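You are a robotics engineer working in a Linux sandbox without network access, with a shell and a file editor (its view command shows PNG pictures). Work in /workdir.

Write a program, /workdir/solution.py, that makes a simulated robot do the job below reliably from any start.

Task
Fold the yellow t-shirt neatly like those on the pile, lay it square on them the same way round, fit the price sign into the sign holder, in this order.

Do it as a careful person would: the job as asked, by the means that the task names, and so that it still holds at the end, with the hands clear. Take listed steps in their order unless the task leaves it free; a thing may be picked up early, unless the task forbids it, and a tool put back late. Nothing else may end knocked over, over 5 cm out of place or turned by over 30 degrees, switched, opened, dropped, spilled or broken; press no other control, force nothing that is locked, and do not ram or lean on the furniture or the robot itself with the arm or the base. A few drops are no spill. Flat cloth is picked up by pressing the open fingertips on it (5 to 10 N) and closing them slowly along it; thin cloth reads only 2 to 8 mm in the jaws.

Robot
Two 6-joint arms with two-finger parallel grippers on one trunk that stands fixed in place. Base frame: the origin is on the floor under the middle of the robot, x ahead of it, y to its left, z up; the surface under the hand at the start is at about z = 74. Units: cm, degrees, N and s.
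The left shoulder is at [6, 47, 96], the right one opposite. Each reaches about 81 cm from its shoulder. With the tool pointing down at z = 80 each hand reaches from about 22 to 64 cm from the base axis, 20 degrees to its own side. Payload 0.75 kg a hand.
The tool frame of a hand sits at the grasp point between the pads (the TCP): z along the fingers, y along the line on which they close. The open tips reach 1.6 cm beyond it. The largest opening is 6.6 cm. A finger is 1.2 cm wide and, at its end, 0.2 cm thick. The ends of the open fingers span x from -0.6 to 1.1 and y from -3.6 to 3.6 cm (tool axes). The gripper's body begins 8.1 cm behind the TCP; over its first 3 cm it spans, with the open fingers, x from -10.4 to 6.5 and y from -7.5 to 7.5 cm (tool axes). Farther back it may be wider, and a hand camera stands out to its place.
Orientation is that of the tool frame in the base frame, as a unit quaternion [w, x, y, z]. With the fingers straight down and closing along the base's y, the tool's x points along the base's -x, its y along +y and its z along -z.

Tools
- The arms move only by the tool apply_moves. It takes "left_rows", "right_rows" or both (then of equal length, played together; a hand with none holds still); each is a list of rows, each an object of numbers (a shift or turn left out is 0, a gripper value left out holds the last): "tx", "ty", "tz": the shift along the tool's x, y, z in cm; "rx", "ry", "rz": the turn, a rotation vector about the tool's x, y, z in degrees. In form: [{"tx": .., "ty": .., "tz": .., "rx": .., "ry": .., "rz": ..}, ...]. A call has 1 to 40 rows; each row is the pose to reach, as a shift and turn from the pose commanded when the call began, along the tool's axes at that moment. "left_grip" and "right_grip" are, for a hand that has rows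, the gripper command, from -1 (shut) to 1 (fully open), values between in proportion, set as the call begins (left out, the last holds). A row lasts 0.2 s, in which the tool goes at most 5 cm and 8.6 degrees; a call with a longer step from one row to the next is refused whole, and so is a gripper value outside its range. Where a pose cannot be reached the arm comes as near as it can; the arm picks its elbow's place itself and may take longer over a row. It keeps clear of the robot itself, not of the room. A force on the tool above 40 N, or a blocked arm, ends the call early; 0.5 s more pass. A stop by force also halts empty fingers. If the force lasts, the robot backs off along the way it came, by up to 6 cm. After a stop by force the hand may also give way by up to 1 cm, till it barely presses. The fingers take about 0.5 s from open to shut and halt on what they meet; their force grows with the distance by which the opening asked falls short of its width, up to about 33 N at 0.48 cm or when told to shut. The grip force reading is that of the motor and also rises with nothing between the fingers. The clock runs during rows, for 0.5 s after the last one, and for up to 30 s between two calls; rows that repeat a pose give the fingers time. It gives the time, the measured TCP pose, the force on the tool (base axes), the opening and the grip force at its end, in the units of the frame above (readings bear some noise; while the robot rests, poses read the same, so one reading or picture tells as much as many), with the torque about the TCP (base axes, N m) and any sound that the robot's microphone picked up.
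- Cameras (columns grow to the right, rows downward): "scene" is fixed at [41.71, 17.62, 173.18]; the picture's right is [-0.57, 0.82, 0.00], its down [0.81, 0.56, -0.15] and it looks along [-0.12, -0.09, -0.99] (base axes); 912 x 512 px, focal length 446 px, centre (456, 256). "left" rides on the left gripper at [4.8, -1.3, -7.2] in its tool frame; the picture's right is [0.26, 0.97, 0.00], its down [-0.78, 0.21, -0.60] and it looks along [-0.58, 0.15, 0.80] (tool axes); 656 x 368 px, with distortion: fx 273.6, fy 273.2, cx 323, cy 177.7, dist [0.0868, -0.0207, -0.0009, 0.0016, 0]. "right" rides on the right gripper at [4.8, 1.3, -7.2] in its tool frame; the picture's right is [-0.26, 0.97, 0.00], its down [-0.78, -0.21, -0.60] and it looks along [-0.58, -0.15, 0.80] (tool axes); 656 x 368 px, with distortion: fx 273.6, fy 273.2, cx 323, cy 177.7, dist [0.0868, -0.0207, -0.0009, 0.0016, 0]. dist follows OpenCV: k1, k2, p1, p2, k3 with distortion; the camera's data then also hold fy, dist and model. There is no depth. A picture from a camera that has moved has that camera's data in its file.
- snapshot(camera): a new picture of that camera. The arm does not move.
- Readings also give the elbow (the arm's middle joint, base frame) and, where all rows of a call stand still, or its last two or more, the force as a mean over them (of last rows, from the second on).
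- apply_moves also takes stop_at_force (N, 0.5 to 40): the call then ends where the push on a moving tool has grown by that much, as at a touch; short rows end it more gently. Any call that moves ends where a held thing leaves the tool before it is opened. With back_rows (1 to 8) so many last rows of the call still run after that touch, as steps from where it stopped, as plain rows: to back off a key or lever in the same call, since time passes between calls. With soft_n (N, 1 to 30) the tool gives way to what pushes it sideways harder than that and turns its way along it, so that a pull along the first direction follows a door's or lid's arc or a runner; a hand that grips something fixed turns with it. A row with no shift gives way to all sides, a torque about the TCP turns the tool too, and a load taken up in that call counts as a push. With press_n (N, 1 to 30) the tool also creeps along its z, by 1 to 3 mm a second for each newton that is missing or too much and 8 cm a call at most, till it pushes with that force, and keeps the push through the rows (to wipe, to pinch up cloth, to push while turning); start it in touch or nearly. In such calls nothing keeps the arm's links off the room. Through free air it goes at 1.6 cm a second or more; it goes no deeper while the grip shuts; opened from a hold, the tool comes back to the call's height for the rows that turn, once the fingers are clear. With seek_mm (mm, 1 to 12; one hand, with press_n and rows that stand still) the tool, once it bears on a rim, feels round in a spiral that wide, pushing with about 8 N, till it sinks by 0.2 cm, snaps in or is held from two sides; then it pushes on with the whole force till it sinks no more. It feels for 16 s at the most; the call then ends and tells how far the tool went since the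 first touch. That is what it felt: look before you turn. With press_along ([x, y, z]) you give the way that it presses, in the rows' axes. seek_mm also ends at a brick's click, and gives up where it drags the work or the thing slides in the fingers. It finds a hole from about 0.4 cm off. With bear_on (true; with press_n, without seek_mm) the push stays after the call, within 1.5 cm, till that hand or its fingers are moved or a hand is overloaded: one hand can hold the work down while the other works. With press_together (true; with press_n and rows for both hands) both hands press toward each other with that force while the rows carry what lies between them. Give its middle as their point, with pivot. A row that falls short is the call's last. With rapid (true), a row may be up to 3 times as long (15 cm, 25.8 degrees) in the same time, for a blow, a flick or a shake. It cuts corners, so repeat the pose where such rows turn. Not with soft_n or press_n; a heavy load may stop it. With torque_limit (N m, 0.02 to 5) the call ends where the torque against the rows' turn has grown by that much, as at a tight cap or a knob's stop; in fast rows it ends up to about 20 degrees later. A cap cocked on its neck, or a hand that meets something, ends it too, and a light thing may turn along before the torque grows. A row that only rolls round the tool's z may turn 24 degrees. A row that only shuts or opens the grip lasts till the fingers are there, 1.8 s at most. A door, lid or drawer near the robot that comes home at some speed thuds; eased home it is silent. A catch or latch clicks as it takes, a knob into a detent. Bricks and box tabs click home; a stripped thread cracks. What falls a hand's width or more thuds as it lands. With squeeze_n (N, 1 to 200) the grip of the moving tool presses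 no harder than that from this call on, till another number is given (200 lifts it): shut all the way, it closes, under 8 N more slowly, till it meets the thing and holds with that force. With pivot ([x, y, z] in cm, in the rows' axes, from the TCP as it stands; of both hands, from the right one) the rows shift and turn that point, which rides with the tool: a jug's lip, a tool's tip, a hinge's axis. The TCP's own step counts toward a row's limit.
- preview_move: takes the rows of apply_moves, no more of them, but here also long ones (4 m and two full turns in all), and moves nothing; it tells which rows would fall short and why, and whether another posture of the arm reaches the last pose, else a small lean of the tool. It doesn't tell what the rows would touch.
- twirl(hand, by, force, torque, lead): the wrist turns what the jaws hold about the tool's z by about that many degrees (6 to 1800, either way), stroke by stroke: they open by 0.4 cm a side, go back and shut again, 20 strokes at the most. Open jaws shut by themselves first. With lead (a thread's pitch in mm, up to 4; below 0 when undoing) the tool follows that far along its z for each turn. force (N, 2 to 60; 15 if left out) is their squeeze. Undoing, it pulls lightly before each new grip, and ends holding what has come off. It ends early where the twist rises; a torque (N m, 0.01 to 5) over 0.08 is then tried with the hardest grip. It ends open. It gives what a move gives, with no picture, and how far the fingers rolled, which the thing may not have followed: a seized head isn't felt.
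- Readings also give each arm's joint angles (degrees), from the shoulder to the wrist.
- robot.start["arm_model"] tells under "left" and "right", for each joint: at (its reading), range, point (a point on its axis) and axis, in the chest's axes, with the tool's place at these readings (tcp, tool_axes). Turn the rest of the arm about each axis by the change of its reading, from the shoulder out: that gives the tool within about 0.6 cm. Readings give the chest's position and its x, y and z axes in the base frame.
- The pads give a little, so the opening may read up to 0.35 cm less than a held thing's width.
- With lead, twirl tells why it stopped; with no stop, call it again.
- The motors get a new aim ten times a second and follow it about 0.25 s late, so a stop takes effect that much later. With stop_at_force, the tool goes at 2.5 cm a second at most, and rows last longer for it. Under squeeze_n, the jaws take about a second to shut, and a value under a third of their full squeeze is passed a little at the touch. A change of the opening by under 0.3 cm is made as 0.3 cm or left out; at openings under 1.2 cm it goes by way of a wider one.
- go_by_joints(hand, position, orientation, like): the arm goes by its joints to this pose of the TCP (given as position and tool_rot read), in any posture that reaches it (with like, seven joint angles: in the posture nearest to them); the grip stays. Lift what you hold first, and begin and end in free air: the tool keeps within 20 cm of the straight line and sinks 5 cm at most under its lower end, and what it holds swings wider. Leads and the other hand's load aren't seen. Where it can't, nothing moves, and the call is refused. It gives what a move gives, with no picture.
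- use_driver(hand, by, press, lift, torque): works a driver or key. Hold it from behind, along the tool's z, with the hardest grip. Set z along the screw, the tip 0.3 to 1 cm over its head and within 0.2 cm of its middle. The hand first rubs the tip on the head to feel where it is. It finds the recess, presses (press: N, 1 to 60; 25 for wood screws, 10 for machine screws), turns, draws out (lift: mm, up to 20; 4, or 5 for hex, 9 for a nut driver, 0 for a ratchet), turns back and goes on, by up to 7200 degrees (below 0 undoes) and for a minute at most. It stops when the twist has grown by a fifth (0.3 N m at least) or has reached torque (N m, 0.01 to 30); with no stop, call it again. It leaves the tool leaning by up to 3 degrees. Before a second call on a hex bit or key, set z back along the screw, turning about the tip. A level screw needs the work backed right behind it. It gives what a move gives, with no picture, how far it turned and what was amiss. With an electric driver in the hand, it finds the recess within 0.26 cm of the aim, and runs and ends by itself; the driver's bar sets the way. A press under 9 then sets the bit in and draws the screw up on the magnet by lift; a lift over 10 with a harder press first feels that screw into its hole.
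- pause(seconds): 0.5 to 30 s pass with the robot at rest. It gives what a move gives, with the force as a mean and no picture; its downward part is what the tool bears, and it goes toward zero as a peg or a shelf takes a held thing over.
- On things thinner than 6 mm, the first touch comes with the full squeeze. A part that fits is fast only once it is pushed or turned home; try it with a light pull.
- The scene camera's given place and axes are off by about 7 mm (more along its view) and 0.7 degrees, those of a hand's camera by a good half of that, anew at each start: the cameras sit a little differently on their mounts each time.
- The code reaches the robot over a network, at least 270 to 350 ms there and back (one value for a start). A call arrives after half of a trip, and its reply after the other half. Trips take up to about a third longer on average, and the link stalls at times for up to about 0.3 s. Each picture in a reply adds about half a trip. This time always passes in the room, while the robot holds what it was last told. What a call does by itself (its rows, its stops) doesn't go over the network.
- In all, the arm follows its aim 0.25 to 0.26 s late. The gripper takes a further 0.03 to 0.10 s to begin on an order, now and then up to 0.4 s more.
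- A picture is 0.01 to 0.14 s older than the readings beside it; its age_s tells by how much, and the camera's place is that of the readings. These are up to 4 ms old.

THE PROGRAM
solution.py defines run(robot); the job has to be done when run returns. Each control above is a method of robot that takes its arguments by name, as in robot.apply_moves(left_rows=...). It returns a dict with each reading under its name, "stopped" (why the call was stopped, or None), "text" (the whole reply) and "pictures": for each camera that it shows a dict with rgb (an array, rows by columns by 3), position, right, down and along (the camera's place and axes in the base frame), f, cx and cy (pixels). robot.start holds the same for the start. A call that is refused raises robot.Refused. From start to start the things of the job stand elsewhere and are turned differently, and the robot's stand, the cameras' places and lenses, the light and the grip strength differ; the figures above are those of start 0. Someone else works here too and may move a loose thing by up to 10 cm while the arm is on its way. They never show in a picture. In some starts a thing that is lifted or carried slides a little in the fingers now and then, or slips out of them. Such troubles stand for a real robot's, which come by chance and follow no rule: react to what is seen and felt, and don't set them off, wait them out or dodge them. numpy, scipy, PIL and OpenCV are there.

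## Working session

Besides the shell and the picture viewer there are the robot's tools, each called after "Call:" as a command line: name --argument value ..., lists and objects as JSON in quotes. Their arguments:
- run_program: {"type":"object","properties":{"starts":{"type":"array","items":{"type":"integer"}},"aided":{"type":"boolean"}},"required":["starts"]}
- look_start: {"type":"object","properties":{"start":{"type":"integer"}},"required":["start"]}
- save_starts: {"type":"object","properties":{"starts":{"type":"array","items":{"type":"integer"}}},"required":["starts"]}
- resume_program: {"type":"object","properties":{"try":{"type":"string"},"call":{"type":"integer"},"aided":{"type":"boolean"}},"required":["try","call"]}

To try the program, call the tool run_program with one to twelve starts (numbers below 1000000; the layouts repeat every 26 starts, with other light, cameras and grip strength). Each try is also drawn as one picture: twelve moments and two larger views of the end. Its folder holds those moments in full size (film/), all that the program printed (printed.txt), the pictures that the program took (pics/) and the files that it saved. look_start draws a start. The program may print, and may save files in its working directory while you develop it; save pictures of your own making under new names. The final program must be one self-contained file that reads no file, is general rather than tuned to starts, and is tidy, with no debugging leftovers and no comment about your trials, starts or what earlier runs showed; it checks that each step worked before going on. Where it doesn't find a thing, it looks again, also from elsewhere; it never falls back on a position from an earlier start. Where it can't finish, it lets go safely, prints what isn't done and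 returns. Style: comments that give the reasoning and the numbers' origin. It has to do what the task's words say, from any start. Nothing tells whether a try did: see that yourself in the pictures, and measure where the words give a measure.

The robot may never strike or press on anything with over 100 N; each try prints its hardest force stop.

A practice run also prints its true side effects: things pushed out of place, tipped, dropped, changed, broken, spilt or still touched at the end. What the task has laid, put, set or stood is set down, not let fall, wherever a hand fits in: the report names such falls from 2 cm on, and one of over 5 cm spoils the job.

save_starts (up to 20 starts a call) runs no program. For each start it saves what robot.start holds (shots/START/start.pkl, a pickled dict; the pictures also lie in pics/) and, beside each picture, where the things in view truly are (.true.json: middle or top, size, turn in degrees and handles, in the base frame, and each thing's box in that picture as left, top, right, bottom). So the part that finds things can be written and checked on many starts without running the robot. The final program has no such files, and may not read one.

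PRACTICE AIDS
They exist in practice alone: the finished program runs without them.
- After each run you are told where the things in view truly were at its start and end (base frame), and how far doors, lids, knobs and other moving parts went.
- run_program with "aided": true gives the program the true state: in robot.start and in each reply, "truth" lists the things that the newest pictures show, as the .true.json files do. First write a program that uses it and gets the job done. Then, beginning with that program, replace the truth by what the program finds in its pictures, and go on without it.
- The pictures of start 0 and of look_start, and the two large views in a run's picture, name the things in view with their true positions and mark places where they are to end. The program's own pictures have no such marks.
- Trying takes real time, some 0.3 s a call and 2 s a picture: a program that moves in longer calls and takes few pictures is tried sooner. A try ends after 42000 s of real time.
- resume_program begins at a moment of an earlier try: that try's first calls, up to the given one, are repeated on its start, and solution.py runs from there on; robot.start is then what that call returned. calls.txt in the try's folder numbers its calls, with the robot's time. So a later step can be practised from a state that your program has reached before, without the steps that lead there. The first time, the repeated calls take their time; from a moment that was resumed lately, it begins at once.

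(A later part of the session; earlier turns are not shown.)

```bash
cd /workdir; wc -l src/*.py dev/e20.py; cat src/p1.py
```

```text
   38 src/dev.py
  111 src/p1.py
  271 src/p2.py
  364 src/p3.py
  244 src/p4.py
  374 src/p5.py
  124 src/p6.py
   28 dev/e20.py
 1554 total
"""Fold the yellow t-shirt, lay it on the pile, then fit the price sign into its holder.

Units are cm, degrees and N, in the base frame. A "heading" is an angle about the vertical,
0 being straight ahead.
"""
import copy
from typing import NamedTuple

import cv2
import numpy as np
from scipy import ndimage
from scipy.optimize import least_squares, minimize
from scipy.spatial.transform import Rotation as Rot

TABLE = 74.0
HANDS = ("left", "right")
SHOULDER = {"left": np.array([6.0, 47.0, 96.0]), "right": np.array([6.0, -47.0, 96.0])}
UP = np.array([0.0, 0.0, 1.0])
TIP = 1.6                       # the fingertips' reach beyond the TCP

# Sizes of the things, as measured on them.
PILE_LONG, PILE_WIDE, PILE_TOP = 22.9, 18.9, 78.2
STACK_TOP = 81.5                # with the folded shirt on it
SIGN_WIDE, SIGN_THICK, SIGN_HIGH = 5.0, 1.2, 5.0
HOLDER_LONG, HOLDER_WIDE, HOLDER_TOP = 8.1, 4.3, 76.0
SLOT_LONG, SLOT_WIDE, SLOT_FLOOR = 5.3, 1.5, 74.6
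MAY_STAY = (3.6, 22.0)          # a pile moved and turned by less is safely within 5 cm and 30 degrees

# The shirt is doubled across first. Both long folds then come from one move: it hangs from its
# right crease and is laid on the pile with a turn of direction at the left crease.
HALF = 22.0                     # from the hem to the cross fold, half the shirt's length
SEAM = 13.8                     # from the middle to the pinches at the side seams
SLEEVE = 22.3                   # from the middle to the pinches at the sleeves' ends
CREASE = 9.3                    # from the middle to the long folds, half the pile's width
NEAR_PINCH, FAR_PINCH = 2.4, 16.3   # from the cross fold; the hem, underneath, ends at about 20
TRAIL = 29.0                    # the doubled shirt is laid over this way, so that it trails flat


class Trouble(Exception):
    """A step did not work; the message says what was seen or felt."""


# ---------------------------------------------------------------- geometry

def vec(*values):
    return np.array(values, float)


def at(point, z):
    """The point moved to height z."""
    return vec(point[0], point[1], z)


def unit(v):
    return v / np.linalg.norm(v)


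def way(heading):
    angle = np.radians(heading)
    return np.stack([np.cos(angle), np.sin(angle), 0 * angle], -1)


def heading_of(v):
    return np.degrees(np.arctan2(v[..., 1], v[..., 0]))


def wrap(angle):
    return (angle + 180) % 360 - 180


def nearest_turn(angle, target, period=180):
    """The angle, plus whole periods, that is nearest to the target."""
    return angle + period * round((target - angle) / period)


def ramp(x, zero, one):
    return np.clip((x - zero) / (one - zero), 0, 1)


def combinations(*ranges):
    return np.stack(np.meshgrid(*ranges, indexing="ij"), -1).reshape(-1, len(ranges)).astype(float)


class Place:
    """A point on the table with a heading: the frame in which a flat thing is described."""

    def __init__(self, origin, heading):
        self.origin, self.heading = at(origin, 0), float(heading)
        self.ahead, self.left = way(heading), way(heading + 90)

    def __call__(self, ahead, left=0.0, z=0.0):
        return self.origin + self.ahead * ahead + self.left * left + UP * z

    def to_base(self, points):
        return self.origin + points @ np.array([self.ahead, self.left, UP])

    def to_own(self, points):
        return (points - self.origin) @ np.array([self.ahead, self.left, UP]).T

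    def gap(self, other):
        """How far another place is from this one, and by how much it is turned."""
        return np.linalg.norm(other.origin - self.origin), abs(wrap(other.heading - self.heading))

    def near(self, other, cm, degrees):
        return bool(np.all(np.array(self.gap(other)) <= (cm, degrees)))

    def outside(self, points, long, wide):
        """How far points lie outside a rectangle about the origin; negative within it."""
        own = np.abs(self.to_own(points))
        return np.maximum(own[..., 0] - long / 2, own[..., 1] - wide / 2)
```

```bash
cd /workdir; cat src/p2.py
```

```text
# ---------------------------------------------------------------- arms

UPPER_ARM, FOREARM, HAND = 30.59, 30.0, 20.0      # from the robot's arm model


def aim(heading, tilt=0.0):
    """The tool pointing down, then tipped toward the heading; its jaws close level, across it."""
    z = way(heading) * np.sin(np.radians(tilt)) - UP * np.cos(np.radians(tilt))
    y = way(heading + 90)
    return Rot.from_matrix(np.stack([np.cross(y, z), y, z], 1))


def bearing(hand, point):
    return heading_of(point - SHOULDER[hand])


def distance(hand, points):
    return np.linalg.norm((points - SHOULDER[hand])[..., :2], axis=-1)


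def reach(z, tilt=None):
    """How far from its shoulder a hand gets at height z, with that tilt or else with the best.

    The shoulder's stop leaves the elbow 30.23 out and at z = 100.65 at the lowest.
    """
    if tilt is None:
        return 30.23 + np.sqrt(np.maximum((FOREARM + HAND) ** 2 - (z - 100.65) ** 2, 0))
    t = np.radians(tilt)
    return 30.23 + HAND * np.sin(t) + np.sqrt(np.maximum(FOREARM ** 2 - (z + HAND * np.cos(t) - 100.65) ** 2, 0))


def forearm(hand, point, turn):
    """For a pose of the tool: the reach to spare (cm) and the direction of the forearm."""
    wrist = point - HAND * turn.apply(UP) - SHOULDER[hand]
    out, span = np.hypot(*wrist[:2]), np.linalg.norm(wrist)
    rise = np.arctan2(wrist[2], out)
    straight = UPPER_ARM + FOREARM
    spare = straight - span if rise > np.radians(8.75) else FOREARM - np.hypot(out - 30.23, wrist[2] - 4.65)
    span = min(span, straight - 0.01)
    rise += np.arccos((UPPER_ARM ** 2 + span ** 2 - FOREARM ** 2) / (2 * UPPER_ARM * span))
    return spare, unit(wrist - UPPER_ARM * (unit(at(wrist, 0)) * np.cos(rise) + UP * np.sin(rise)))


def posture(hand, point, turn):
    """The reach to spare (cm) and the bend of the wrist (degrees, below 0 if bent upward)."""
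    spare, direction = forearm(hand, point, turn)
    along = turn.apply(UP)
    bend = np.degrees(np.arccos(np.clip(direction @ along, -1, 1)))
    return spare, np.copysign(bend, np.cross(direction, along) @ way(bearing(hand, point) + 90))


def swung(pose, pivot, axis, angle):
    turn = Rot.from_rotvec(axis * angle, degrees=True)
    return pivot + turn.apply(pose[0] - pivot), turn * pose[1]


def rolled(hand, pose, angle):
    """The pose after a turn of the forearm about its length."""
    return swung(pose, pose[0] - HAND * pose[1].apply(UP), forearm(hand, *pose)[1], angle)


def true_pose(hand, read, errors):
    """Where a tool is that is read at a pose, given the errors (waist, forearm, x, y) of its arm."""
    point, turn = swung(rolled(hand, read, errors[1]), SHOULDER[hand], UP, errors[0])
    return point + at(errors[2:], 0), turn


def read_pose(hand, true, errors):
    return rolled(hand, swung((true[0] - at(errors[2:], 0), true[1]), SHOULDER[hand], UP, -errors[0]), -errors[1])


def leaned(hand, point, turn, spare=1.2, wish=0.0):
    """The pose, with the tool tipped away from the shoulder enough to reach the point, and on
    to the lean wished for as long as the wrist stays bent: a straight one may roll the forearm over."""
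    axis, options = way(bearing(hand, point) - 90), []
    for lean in np.arange(0, 125, 1.5):
        option = Rot.from_rotvec(axis * lean, degrees=True) * turn
        room, bend = posture(hand, point, option)
        if bend < 114:                            # the wrist's stop is at 126
            if room >= spare and (lean >= wish or bend < 16):
                return point, option
            options.append((room, lean, option))
    return point, max(options)[2]


def radial(hand, point, tilt=0.0, twist=0.0):
    """The easiest pose at a point: the tool in the arm's own plane, twisted about its length."""
    return leaned(hand, point, aim(bearing(hand, point) + twist), wish=tilt)


def carrying(hand, point, tilt=0.0, twist=0.0):
    """A pose for carrying cloth, aimed higher by the sag of the arm: 2 cm when it is stretched."""
    return radial(hand, point + UP * 2 * ramp(distance(hand, point), 50, 78), tilt, np.clip(twist, -110, 110))


def touching(point, heading, tilt):
    """The pose in which both fingertips rest on a surface at that point."""
    turn = aim(heading, tilt)
    return point - TIP * turn.apply(UP) + UP * 0.5 * np.sin(np.radians(tilt)), turn


def level(hand, point, heading, least=0.0):
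    """Heading and tilt for fingertips resting at a point, as near as can be to the heading wished
    for or its opposite. Beyond 50 degrees of tilt the hand's camera would touch the surface."""
    outward, options = bearing(hand, point), []
    for heading in np.linspace(nearest_turn(heading, outward), outward, 9):
        for tilt in np.arange(least, 48, 2.5):
            spare, bend = posture(hand, *touching(point, heading, tilt))
            if spare >= 1 and abs(bend) > 12:
                return heading, tilt
            options.append((spare, heading, tilt))
    return max(options)[1:]


def between(hand, a, b, share):
    """A pose on the way from a to b. Lean and twist are blended as seen from the arm's plane,
    for a nearly straight wrist that has to lean sideways makes the forearm roll over."""
    def parts(point, turn):
        own = Rot.from_euler("z", -bearing(hand, point), degrees=True) * turn * aim(0).inv()
        x, y, z = own.apply(UP)
        lean = vec(-y, x, 0) * np.arccos(np.clip(z, -1, 1)) / max(np.hypot(x, y), 1e-9)
        return lean + UP * (Rot.from_rotvec(lean).inv() * own).as_rotvec()[2]

    point = a[0] + (b[0] - a[0]) * share
    mixed = parts(*a) * (1 - share) + parts(*b) * share
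    return point, (Rot.from_euler("z", bearing(hand, point), degrees=True) * Rot.from_rotvec(at(mixed, 0))
                   * Rot.from_rotvec(UP * mixed[2]) * aim(0))


class Arms:
    """Moves the hands through poses (point, rotation) given in the base frame."""

    def __init__(self, robot):
        self.robot, self.reply = robot, robot.start
        self.errors = {hand: np.zeros(4) for hand in HANDS}
        self.aimed = {hand: self.pose(hand) for hand in HANDS}

    def reading(self, hand):
        w, x, y, z = self.reply[hand + "_tool_rot"]
        return np.array(self.reply[hand + "_position"], float), Rot.from_quat([x, y, z, w])

    def pose(self, hand):
        return true_pose(hand, self.reading(hand), self.errors[hand])

    def told(self, hand, pose):
        return read_pose(hand, pose, self.errors[hand])

    def set_errors(self, hand, errors):
        self.aimed[hand] = true_pose(hand, self.told(hand, self.aimed[hand]), errors)
        self.errors[hand] = errors

    def lag(self, hand):
        """Where the hand is, less where it is told to be: the soft joints trail and sag."""
        return self.pose(hand)[0] - self.aimed[hand][0]

    def opening(self, hand):
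        return self.reply[hand + "_opening"]

    def play(self, rows, jaws=None, **options):
        """One row for each pose, jaws being openings in cm. True if all rows ran to their end."""
        for first in range(0, len(next(iter(rows.values()))), 40):
            call = {hand + "_grip": float(np.clip(width / 3.3 - 1, -1, 1)) for hand, width in (jaws or {}).items()}
            for hand, poses in rows.items():
                origin, axes = self.told(hand, self.aimed[hand])
                steps = [[*axes.inv().apply(point - origin), *(axes.inv() * turn).as_rotvec(degrees=True)]
                         for point, turn in (self.told(hand, pose) for pose in poses[first:first + 40])]
                call[hand + "_rows"] = [dict(zip(("tx", "ty", "tz", "rx", "ry", "rz"), np.round(step, 3).tolist()))
                                        for step in steps]
            self.reply = self.robot.apply_moves(**call, **options)
            cut = bool(self.reply["stopped"]) or "out of reach" in self.reply["text"]
            for hand, poses in rows.items():
                self.aimed[hand] = poses[first:first + 40][-1]
            self.note(rows)  #DEV
            for hand in rows:
                if cut or "press_n" in options:
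                    self.aimed[hand] = self.pose(hand)
            if cut:
                return False
        return True

    def cut_up(self, routes, step, keep_in_reach):
        rows = {hand: [] for hand in routes}
        last = dict(self.aimed)
        for goals in zip(*routes.values()):
            goals = dict(zip(routes, goals))
            # A row may turn by 8.6 degrees at most.
            count = max(max(np.linalg.norm(point - last[hand][0]) / step,
                            np.degrees((last[hand][1].inv() * turn).magnitude()) / 7.5)
                        for hand, (point, turn) in goals.items())
            count = max(1, int(np.ceil(count - 1e-6)))
            for hand, goal in goals.items():
                for i in range(1, count):
                    pose = between(hand, last[hand], goal, i / count)
                    short = keep_in_reach and posture(hand, *pose)[0] < 0.8
                    rows[hand].append(leaned(hand, *pose, spare=0.8) if short else pose)
                rows[hand].append(goal)
            last.update(goals)
        return rows

    def move(self, routes, jaws=None, step=4.5, hold=0, **options):
        """Take each hand along its list of poses, in rows of that step, then hold for some rows.

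        A call ends at a row that falls short, so the rest is sent again; not so after a collision.
        """
        routes = self.cut_up(routes, step, True)
        for _ in range(4):
            rows = self.cut_up(routes, step, False)
            if self.play({hand: poses + poses[-1:] * hold for hand, poses in rows.items()}, jaws, **options):
                return True
            misses = sum(np.linalg.norm([point - self.pose(hand)[0] for point, _ in poses], axis=1)
                         for hand, poses in routes.items())
            rest = misses.argmin() + 2
            if self.reply["stopped"] or rest >= len(misses):
                break
            routes = {hand: poses[rest:] for hand, poses in routes.items()}
        return False

    def go(self, hand, *poses, jaws=None, **options):
        return self.move({hand: poses}, None if jaws is None else {hand: jaws}, **options)

    def settle(self, hand, pose, tries=3, **options):
        """Go to a pose, then aim past it by as much as the hand trails."""
        self.go(hand, pose, **options)
        for _ in range(tries):
            miss = pose[0] - self.pose(hand)[0]
            if np.linalg.norm(miss) < 0.15:
                break
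            self.go(hand, (self.aimed[hand][0] + 0.8 * miss, pose[1]), hold=1)

    def touch_down(self, poses, jaws):
        """Bring the open fingertips from above to where they just touch, at these poses."""
        self.move({hand: [leaned(hand, point + UP * height, turn, 0.6) for height in (7, 2.4)]
                   for hand, (point, turn) in poses.items()}, dict.fromkeys(poses, jaws))
        self.move({hand: [(point - at(self.lag(hand), -0.3), turn)] for hand, (point, turn) in poses.items()}, step=0.8)

    def lift(self, hands, height, **options):
        return self.move({hand: [leaned(hand, self.aimed[hand][0] + UP * height, self.aimed[hand][1])] for hand in hands}, **options)

    def set_jaws(self, jaws, **options):
        return self.play({hand: [self.aimed[hand]] for hand in jaws}, jaws, **options)

    def pressing(self, hand, force):
        """The options for a call that presses straight down."""
        return {"press_n": force, "press_along": self.aimed[hand][1].inv().apply(-UP).tolist()}

    def jump(self, hand, pose):
        """Go by the joints, elbow up and forearm unrolled; this also frees a locked, straight arm."""
        point, turn = self.told(hand, pose)
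        x, y, z, w = turn.as_quat().tolist()
        waist = bearing(hand, pose[0]) * (1 if hand == "right" else -1)
        try:
            self.reply = self.robot.go_by_joints(hand=hand, position=point.tolist(), orientation=[w, x, y, z],
                                                 like=[float(waist), 0, 0, 90, 0, float(posture(hand, *pose)[1]), 0])
        except self.robot.Refused:
            self.go(hand, pose)
            return
        self.aimed[hand] = self.pose(hand) if self.reply["stopped"] else pose
        self.note([hand])  #DEV

    def park(self, hands=HANDS):
        """Lift the hands and swing them out to the sides, out of the scene camera's view."""
        lifts = {hand: [leaned(hand, at(self.aimed[hand][0], max(self.aimed[hand][0][2], 96)), self.aimed[hand][1])]
                 for hand in hands if self.pose(hand)[0][2] < 95}
        if lifts:
            self.move(lifts)
        for hand in hands:
            pose = radial(hand, SHOULDER[hand] + way(30 if hand == "left" else -30) * 30 + UP * 14)
            if np.linalg.norm(self.pose(hand)[0] - pose[0]) > 5:
                self.jump(hand, pose)
```

```bash
cd /workdir; cat src/p5.py
```

```text
# ---------------------------------------------------------------- the job

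SIDES = {"left": 1, "right": -1}
# For the lay on the pile, by the hand at the collar's end: the twists that keep the grippers apart.
LAY_TWISTS = {"left": {"left": 30, "right": 60}, "right": {"left": -45, "right": 0}}
HELD = 0.08                     # cloth in the jaws reads 0.2 cm or more, empty jaws 0.03 at most


class Job:
    def __init__(self, robot):
        self.robot, self.arms = robot, Arms(robot)
        self.camera_error = ()
        self.room = self.home = self.last_view = None
        self.heap_moved = False

    # ------------------------------------------------------------ looking

    def picture(self, camera):
        return self.robot.snapshot(camera=camera)["pictures"][camera]

    def scene(self):
        return View(self.picture("scene"), *self.camera_error)

    def hand_view(self, hand):
        picture = self.picture(hand)
        (read, read_turn), (true, true_turn) = self.arms.reading(hand), self.arms.pose(hand)
        turn, lens = true_turn * read_turn.inv(), np.array(picture["position"]) - read
        return View(picture, true + turn.apply(lens) - read - lens, turn)

    def views(self, *spots):
        """The scene with the hands out of it; then, if more is asked for, each spot from a hand."""
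        self.arms.park()
        self.last_view = self.scene()
        yield self.last_view
        for spot in spots:
            hand = min(HANDS, key=lambda hand: distance(hand, spot))
            # The camera sees past the fingers best some 20 cm ahead of a hand held this high.
            out = way(bearing(hand, spot)) * max(distance(hand, spot) - 20, 24)
            self.arms.go(hand, radial(hand, at(SHOULDER[hand] + out, 112), 10), jaws=6.6, hold=2)
            view = self.hand_view(hand)
            self.arms.park()
            yield view

    def search(self, finder, *spots):
        return next((found for found in map(finder, self.views(*spots)) if found is not None), None)

    def find(self, what, finder, *spots):
        found = self.search(finder, *spots)
        if found is None:
            raise Trouble(f"the {what} is not to be seen")
        return found

    def disturbed(self):
        """Whether there now is cloth where the last look showed bare table: someone has moved it."""
        bare = ndimage.binary_erosion(Chart.of(self.last_view, "table", TABLE) > 0.5, iterations=3)
        view = self.scene()
        # The darkest sides of the arms may take on any hue.
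        area = np.sum(bare & (Chart.of(view, "cloth", TABLE) > 0.5) & (Chart.of(view, "light", TABLE) > -0.5)) * Chart.STEP ** 2
        log('DISTURBED', area)  #DEV
        return area > 12

    def calibrate(self):
        """Show the shut fingertips to the scene camera, to make arms and camera agree."""
        arms, picture = self.arms, self.picture("scene")
        empty, sightings = View(picture), []
        # Wrists bent down and up by turns, which tells the forearm's error from the waist's.
        for count, (z, dx, dy, least) in enumerate([(104, 8, 10, 30), (104, -4, 10, 30), (94, -4, 10, 85), (94, 8, 10, 85),
                                                    (98, 2, 14, 85), (108, 2, 7, 60)]):
            if count >= 4 and all(sum(seen[0] == hand for seen in sightings) >= 3 for hand in HANDS):
                break
            axis = empty.axes[2]
            middle = np.clip(empty.position + axis * (z - empty.position[2]) / axis[2], (36, -6, z), (46, 12, z))
            poses = {}
            for hand, side in SIDES.items():
                point = middle + vec(dx, dy * side, 0)
                # Seen from less than 60 degrees off its length, the gripper hides its fingertips.
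                tilts = [tilt for tilt in range(least, 90, 5)
                         if aim(bearing(hand, point), tilt).apply(UP) @ unit(point - empty.position) < 0.5]
                poses[hand] = leaned(hand, point, aim(bearing(hand, point), min(tilts, default=90)))
            arms.move({hand: [pose] for hand, pose in poses.items()}, dict.fromkeys(HANDS, 0), hold=2)
            view = self.scene()
            for hand in HANDS:
                point, turn = arms.reading(hand)
                tip = point + TIP * turn.apply(UP)
                offset = fingertip_offset(view, empty, tip, turn.apply(UP))
                if offset is not None:
                    sightings.append((hand, (point, turn), view.project(tip + offset)))
        self.camera_error, errors = fit_errors(picture, sightings)
        log('CAL', len(sightings), self.camera_error[0], self.camera_error[1].as_rotvec(degrees=True), *errors.values())  #DEV
        for hand in HANDS:
            arms.set_errors(hand, errors[hand])

    def survey(self):
        """Find the holder, the sign and the pile, and map the table."""
        ahead = [vec(x, y, 0) for x in (40, 60) for y in (-15, 15)]
        holder = self.find("sign holder", find_holder, *ahead)
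        sign = self.find("sign", lambda view: find_sign(view, holder), holder(-10), holder(-10, -12), holder(10))
        self.home = self.find("pile", find_pile, *ahead[::-1])
        self.room = Room(self.last_view, holder, sign, self.home)
        log('SURVEY', holder, sign, self.home, 'edge', self.room.edge)  #DEV

    def check_things(self):
        """Note where pile and sign are in the last view, in case someone has moved them."""
        room, view = self.room, self.last_view
        sign, pile = find_sign(view, room.holder), find_pile(view, room.pile)
        if sign:
            room.sign, room.sign_stands = sign
        if pile and not pile.near(room.pile, 1.5, 8):
            log('PILE MOVED', room.pile, pile)  #DEV
            self.home = Place(self.home.origin + pile.origin - room.pile.origin,
                              self.home.heading + pile.heading - room.pile.heading)
            room.pile = pile

    def hover(self, points):
        """Bring the hands over these points. False if things were moved since the last look."""
        self.arms.move({hand: [radial(hand, at(point, 93))] for hand, point in points.items()})
        return not self.disturbed()

    def look_again(self):
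        next(self.views())
        self.check_things()

    # ------------------------------------------------------------ the pile

    def drag(self, hand, start, shift, turn, jaws):
        """Press the open fingertips on something and draw it along by friction, turning it."""
        arms, heading = self.arms, bearing(hand, start + shift / 2)
        steps = [(start + shift * share, heading + turn * (share - 0.5)) for share in np.linspace(0, 1, 7)]
        tilt = next((tilt for tilt in range(10, 47, 3) if all(posture(hand, *touching(*step, tilt))[0] > 1 for step in steps)), 47)
        poses = [touching(*step, tilt) for step in steps]
        arms.touch_down({hand: poses[0]}, jaws)
        arms.play({hand: [arms.aimed[hand]] * 6}, **arms.pressing(hand, 8))
        off = arms.aimed[hand][0] - poses[0][0]
        arms.go(hand, *[(point + off, rotation) for point, rotation in poses[1:]], step=1, hold=1, **arms.pressing(hand, 8))
        arms.lift([hand], 8)

    def bring_pile(self):
        """Draw the pile to where both hands reach it. Gives the hand for the collar's end."""
        room = self.room
        for _ in range(5):
            cost, far, stroke = room.plan(self.home)
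            log('PLAN', cost, far, stroke)  #DEV
            if stroke is None:
                return far
            if self.hover({stroke.hand: stroke.start}):
                self.drag(stroke.hand, at(stroke.start, PILE_TOP), stroke.shift, stroke.pile.heading - room.pile.heading, 6.6)
                room.pile = self.find("pile", lambda view: find_pile(view, stroke.pile), stroke.pile.origin)
                log('PILE want', stroke.pile, 'got', room.pile, room.lay_cost(room.pile.origin, room.pile.heading, far))  #DEV
                if room.lay_cost(room.pile.origin, room.pile.heading, far) < 2.5:
                    return far
            else:
                self.look_again()
        raise Trouble("the pile does not come within reach")

    def return_pile(self):
        """Push the pile home by its lowest shirt; pressing on top would only shift the new one."""
        arms, room = self.arms, self.room
        for _ in range(6):
            stroke = None if self.home.near(room.pile, *MAY_STAY) else room.push_home(self.home)
            if stroke is None:
                break
            log('PUSH', stroke)  #DEV
            hand, along = stroke.hand, unit(stroke.shift)
            length = np.linalg.norm(stroke.shift) + 0.5      # the soft arm ends about that short
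            points = [at(stroke.start + along * s, TABLE + 1.3) for s in (*np.linspace(-3.5, length, 5), length - 2.5)]
            poses = [touching(point, *level(hand, point, stroke.heading, 25)) for point in points]
            if not self.hover({hand: points[0]}):
                room.pile = self.find("pile", lambda view: find_pile(view, room.pile, STACK_LOOK), room.pile.origin)
                continue
            arms.go(hand, leaned(hand, poses[0][0] + UP * 9, poses[0][1]), jaws=0)
            arms.settle(hand, poses[0], tries=1, step=2)
            sag = at(vec(0, 0), arms.aimed[hand][0][2] - poses[0][0][2])
            arms.go(hand, *[(point + sag, turn) for point, turn in poses[1:]], step=1)
            arms.lift([hand], 10)
            room.pile = self.find("pile", lambda view: find_pile(view, stroke.pile, STACK_LOOK), stroke.pile.origin)
            log('PILE want', stroke.pile, 'got', room.pile, 'home', self.home)  #DEV
        if not self.home.near(room.pile, 4.5, 28):
            raise Trouble("the pile is not back in its place")

    # ------------------------------------------------------------ the shirt

    def find_shirt(self):
        """The points that the loose shirt covers, from a view that shows all of it."""
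        def whole(view):
            cloth = loose_cloth(view, self.room.pile)
            return cloth if cloth is not None and whole_in_view(view, cloth) else None

        self.look_again()
        part = loose_cloth(self.last_view, self.room.pile)
        if part is not None and whole_in_view(self.last_view, part):
            return part
        spots = [] if part is None else [part.mean(0)]
        return self.find("shirt", whole, *spots, vec(52, 35, 0), vec(42, 22, 0), vec(60, 20, 0))

    def slide_heap(self, middle, spots, goal):
        """Slide the heap by its top till the right sleeve's spot is at the goal, the other left of it."""
        arms = self.arms
        turn = Rot.from_euler("z", wrap(80 - heading_of(spots["left"] - spots["right"])), degrees=True)
        point, lean = radial("left", at(middle, TABLE + 2.6))
        arms.go("left", (point + UP * 6, lean), (point, lean), jaws=6.6, step=3)
        arms.set_jaws({"left": 0})
        end = leaned("left", at(goal + turn.apply(middle - spots["right"]), TABLE + 3.5), turn * aim(bearing("left", point)))
        for _ in range(3):                        # the loose folds give, which the robot reports as a loss
            if arms.go("left", end, step=3):
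                break
        arms.set_jaws({"left": 4.3})
        arms.lift(["left"], 14)

    def tow(self, spot, goal):
        """Draw a sleeve's end over the table with the left hand."""
        self.pinch({"left": spot}, {"left": bearing("left", spot)}, 4)
        turn = self.arms.aimed["left"][1]
        self.carry({"left": [leaned("left", at(point, TABLE + 3.5), turn) for point in (spot, goal)]}, step=2)
        self.release(["left"], 3)

    def place_heap(self, pile):
        """Get the heap clear of a pile at that place, and both sleeves' ends within reach. Gives these."""
        for count in range(5):
            cloth = self.find_shirt()
            # As first found, the right cuff stands open, and its top seems to stick out farthest.
            room, (right, left) = self.room.with_things(pile=pile), sleeve_ends(cloth, 0 if self.heap_moved else -15)
            spots = {"right": right + 1.5 * unit(left - right), "left": left + 2.2 * unit(right - left)}
            spare, goal = min(room.pinch_room(hand, spot) for hand, spot in spots.items()), room.heap_place()
            miss = np.linalg.norm(spots["right"] - goal)
            log('HEAP', len(cloth) / 16, cloth.mean(0), *spots.values(), spare, room.to_pile(cloth).min(), goal)  #DEV
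            spots = self.cheat(spots, cloth)  #DEV
            if (spare > -0.7 * count and room.to_pile(cloth).min() > -count) or miss < 2:
                return spots
            if self.heap_moved and room.pinch_room("left", spots["right"]) > -2 and miss < 16:
                if self.hover({"left": spots["right"]}):
                    self.tow(spots["right"], goal)
            elif self.hover({"left": cloth.mean(0)}):
                self.slide_heap(cloth.mean(0), spots, goal)
                self.heap_moved = True
        raise Trouble("the shirt's sleeves do not come within reach")

    def pinch(self, spots, headings, jaws):
        """Press the open fingertips on the cloth and shut them along it. Gives the hands' twists."""
        arms, twists, missed = self.arms, {}, dict(spots)
        for _ in range(3):
            poses = {}
            for hand, spot in missed.items():
                spot = at(spot, self.room.height(spot) + 0.3)
                heading, tilt = level(hand, spot, headings[hand])
                poses[hand], twists[hand] = touching(spot, heading, tilt), heading - bearing(hand, spot)
            arms.touch_down(poses, jaws)
            for hand in poses:
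                arms.play({hand: [arms.aimed[hand]] * 5}, **arms.pressing(hand, 6))
                arms.set_jaws({hand: 0}, **arms.pressing(hand, 6))
            # After a miss the fingers try again farther in.
            inward = spots.get("right", SHOULDER["left"]), spots.get("left", SHOULDER["left"])
            missed = {hand: spot + 1.2 * unit(at(inward[HANDS.index(hand)] - spot, 0))
                      for hand, spot in missed.items() if arms.opening(hand) < HELD}
            if not missed:
                return twists
        raise Trouble("the fingers get no hold of the cloth")

    def check_hold(self, hands=HANDS):
        if any(self.arms.opening(hand) < HELD for hand in hands):
            raise Trouble("the shirt slipped from the fingers")

    def carry(self, routes, **options):
        """Move the hands with the cloth in them."""
        self.arms.move(routes, dict.fromkeys(routes, 0), squeeze_n=200, **options)
        self.check_hold(routes)
        # The soft arms trail by up to 5 cm.
        if any(np.linalg.norm(self.arms.pose(hand)[0] - poses[-1][0]) > 7 for hand, poses in routes.items()):
            raise Trouble("the arms do not get through with the shirt")

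    def release(self, hands, jaws):
        self.arms.set_jaws(dict.fromkeys(hands, jaws))
        self.arms.lift(hands, 9, step=3)

    def spread(self):
        """Hang the shirt by its sleeves' ends, shake it out and lay it down face up."""
        arms, room = self.arms, self.room
        for _ in range(4):
            spots = self.place_heap(room.pile)
            if self.hover(spots):
                break
        self.pinch(spots, dict.fromkeys(HANDS, heading_of(spots["left"] - spots["right"])), 4)
        # Hung slantwise at first, the shirt sheds what is draped over the line between the hands.
        self.carry({"right": [radial("right", vec(42, 8, z), 15) for z in (84, 92, 99)],
                    "left": [radial("left", vec(44, 22, 110), 20), radial("left", vec(43, 19, 125), 50),
                             radial("left", vec(42, 16, 139), 84)]}, hold=2)
        arms.play({hand: [leaned(hand, point + vec(dx, 0, 0), turn) for dx in (4, 6, 2, -3, -6, -2, 3, 6, 2, 0, 0, 0)]
                   for hand, (point, turn) in arms.aimed.items()}, rapid=True)
        self.check_hold()
        _, hem = room.flat_place()
        log('FLAT PLAN', hem)  #DEV

        def pose(hand, along, z):
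            point = hem(along, SLEEVE * SIDES[hand])
            return carrying(hand, at(point, max(z, room.height(point, 3) + 4)), 15)

        self.carry({"right": [radial("right", vec(40, 4, 108), 15), pose("right", 0, 115)],
                    "left": [radial("left", vec(50, 33, 132), 66), pose("left", 0, 115)]}, hold=3)
        # The hem, 33 cm under the hands, lands first; then they go ahead as fast as they sink.
        path = [(-3, 108), (-2, 106.5), (5, 103), (26, 83), (29, 80)]
        self.carry({hand: [pose(hand, *step) for step in path] for hand in HANDS}, step=3)
        self.release(HANDS, 4)
        return Place(hem(HALF), hem.heading)

    def double(self, line, far):
        """Lift the shirt by its side seams, at that line across it, and lay it down doubled."""
        room = self.room
        for _ in range(4):
            line = self.search(lambda view: find_flat(view, line), line(-10))
            if line is None:
                raise Trouble("the shirt does not lie spread out")
            self.check_things()
            spots = {hand: line(0, SEAM * side) for hand, side in SIDES.items()}
            if self.hover(spots):
                break
        twists = self.pinch(spots, dict.fromkeys(HANDS, line.heading + 90), 3.5)
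        _, fold = room.doubled_place(far)
        log('DOUBLED PLAN', fold)  #DEV

        def pose(hand, place, along, z):
            point = place(along, SEAM * SIDES[hand], z)
            if hand == "right":                   # at the end of its reach
                return carrying(hand, point, 15)
            turned = place.heading - line.heading - bearing(hand, point) + bearing(hand, spots[hand])
            return carrying(hand, point, 0, twists[hand] + turned)

        def routes(place, *path):
            return {hand: [pose(hand, place, *step) for step in path] for hand in HANDS}

        near = room.height(np.array([fold(2, SEAM), fold(2, -SEAM)]), 3).max()
        beyond = room.height(np.array([fold(TRAIL - 2, left) for left in (-9, 0, 9)])).mean()
        # Both halves must hang free, although a rising arm trails by 5 cm.
        self.carry(routes(line, (3, 88), (6, 111)), step=3.5)
        self.carry(routes(fold, (TRAIL, 109)), step=3.5, hold=3)
        # The fold drops 1.5 cm behind the fingers.
        self.carry(routes(fold, (TRAIL, beyond + 24), (TRAIL - 8, beyond + 18), (4, near + 5), (1.5, near + 3.5)), step=2.5)
        self.release(HANDS, 3.5)
        return fold

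    def lay(self, fold, far):
        """Hang the doubled shirt from its right crease and lay it on the pile in a Z."""
        room, near, twists = self.room, other(far), LAY_TWISTS[far]
        for _ in range(4):
            found = self.search(lambda view: find_doubled(view, fold), fold(11))
            if found is None:
                raise Trouble("the shirt does not lie neatly doubled")
            fold, neck = found
            self.check_things()
            spots = {near: fold(NEAR_PINCH, -CREASE), far: fold(FAR_PINCH, fold.to_own(neck(FAR_PINCH - NECK, -CREASE))[1])}
            if self.hover(spots):
                break
        pile, line = room.pile, spots[far] - spots[near]
        # Each hand grips as nearly as it can the way that it will stand to the cloth over the pile.
        headings = {}
        for hand, spot in spots.items():
            twist = bearing(hand, pile.origin) + twists[hand] - pile.heading + fold.heading - bearing(hand, spot)
            headings[hand] = bearing(hand, spot) + np.clip(twist, -80, 80)
        pinched = self.pinch(spots, headings, 4)

        def routes(place, twists, *path):
            # The near hand lies flat, which keeps its body out of the other's way.
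            return {near: [carrying(near, place(0, left, z), min(70, 2 * (z - 78)) if place is start else 70, twists[near]) for left, z in path],
                    far: [carrying(far, place(np.linalg.norm(line), left, z), 15, twists[far]) for left, z in path]}

        start = Place(spots[near], heading_of(line))
        self.carry(routes(start, pinched, (1, 86), (5, 100), (2, 116)), step=3.5)
        goal = Place(pile(NEAR_PINCH - fold.to_own(neck.origin)[0] / 2), pile.heading)
        self.carry(routes(goal, twists, (-5, 117)), step=3, hold=4)
        self.scene()  #DEV
        # The left sleeve and flap go down leftward, the front back over them, the right flap under it.
        self.carry(routes(goal, twists, (-5.5, PILE_TOP + 34), (-1, PILE_TOP + 30), (11.3, PILE_TOP + 19), (-7, PILE_TOP + 5.5),
                          (-9.5, PILE_TOP + 4)), step=2.5, hold=1)
        self.release(HANDS, 2.5)
```

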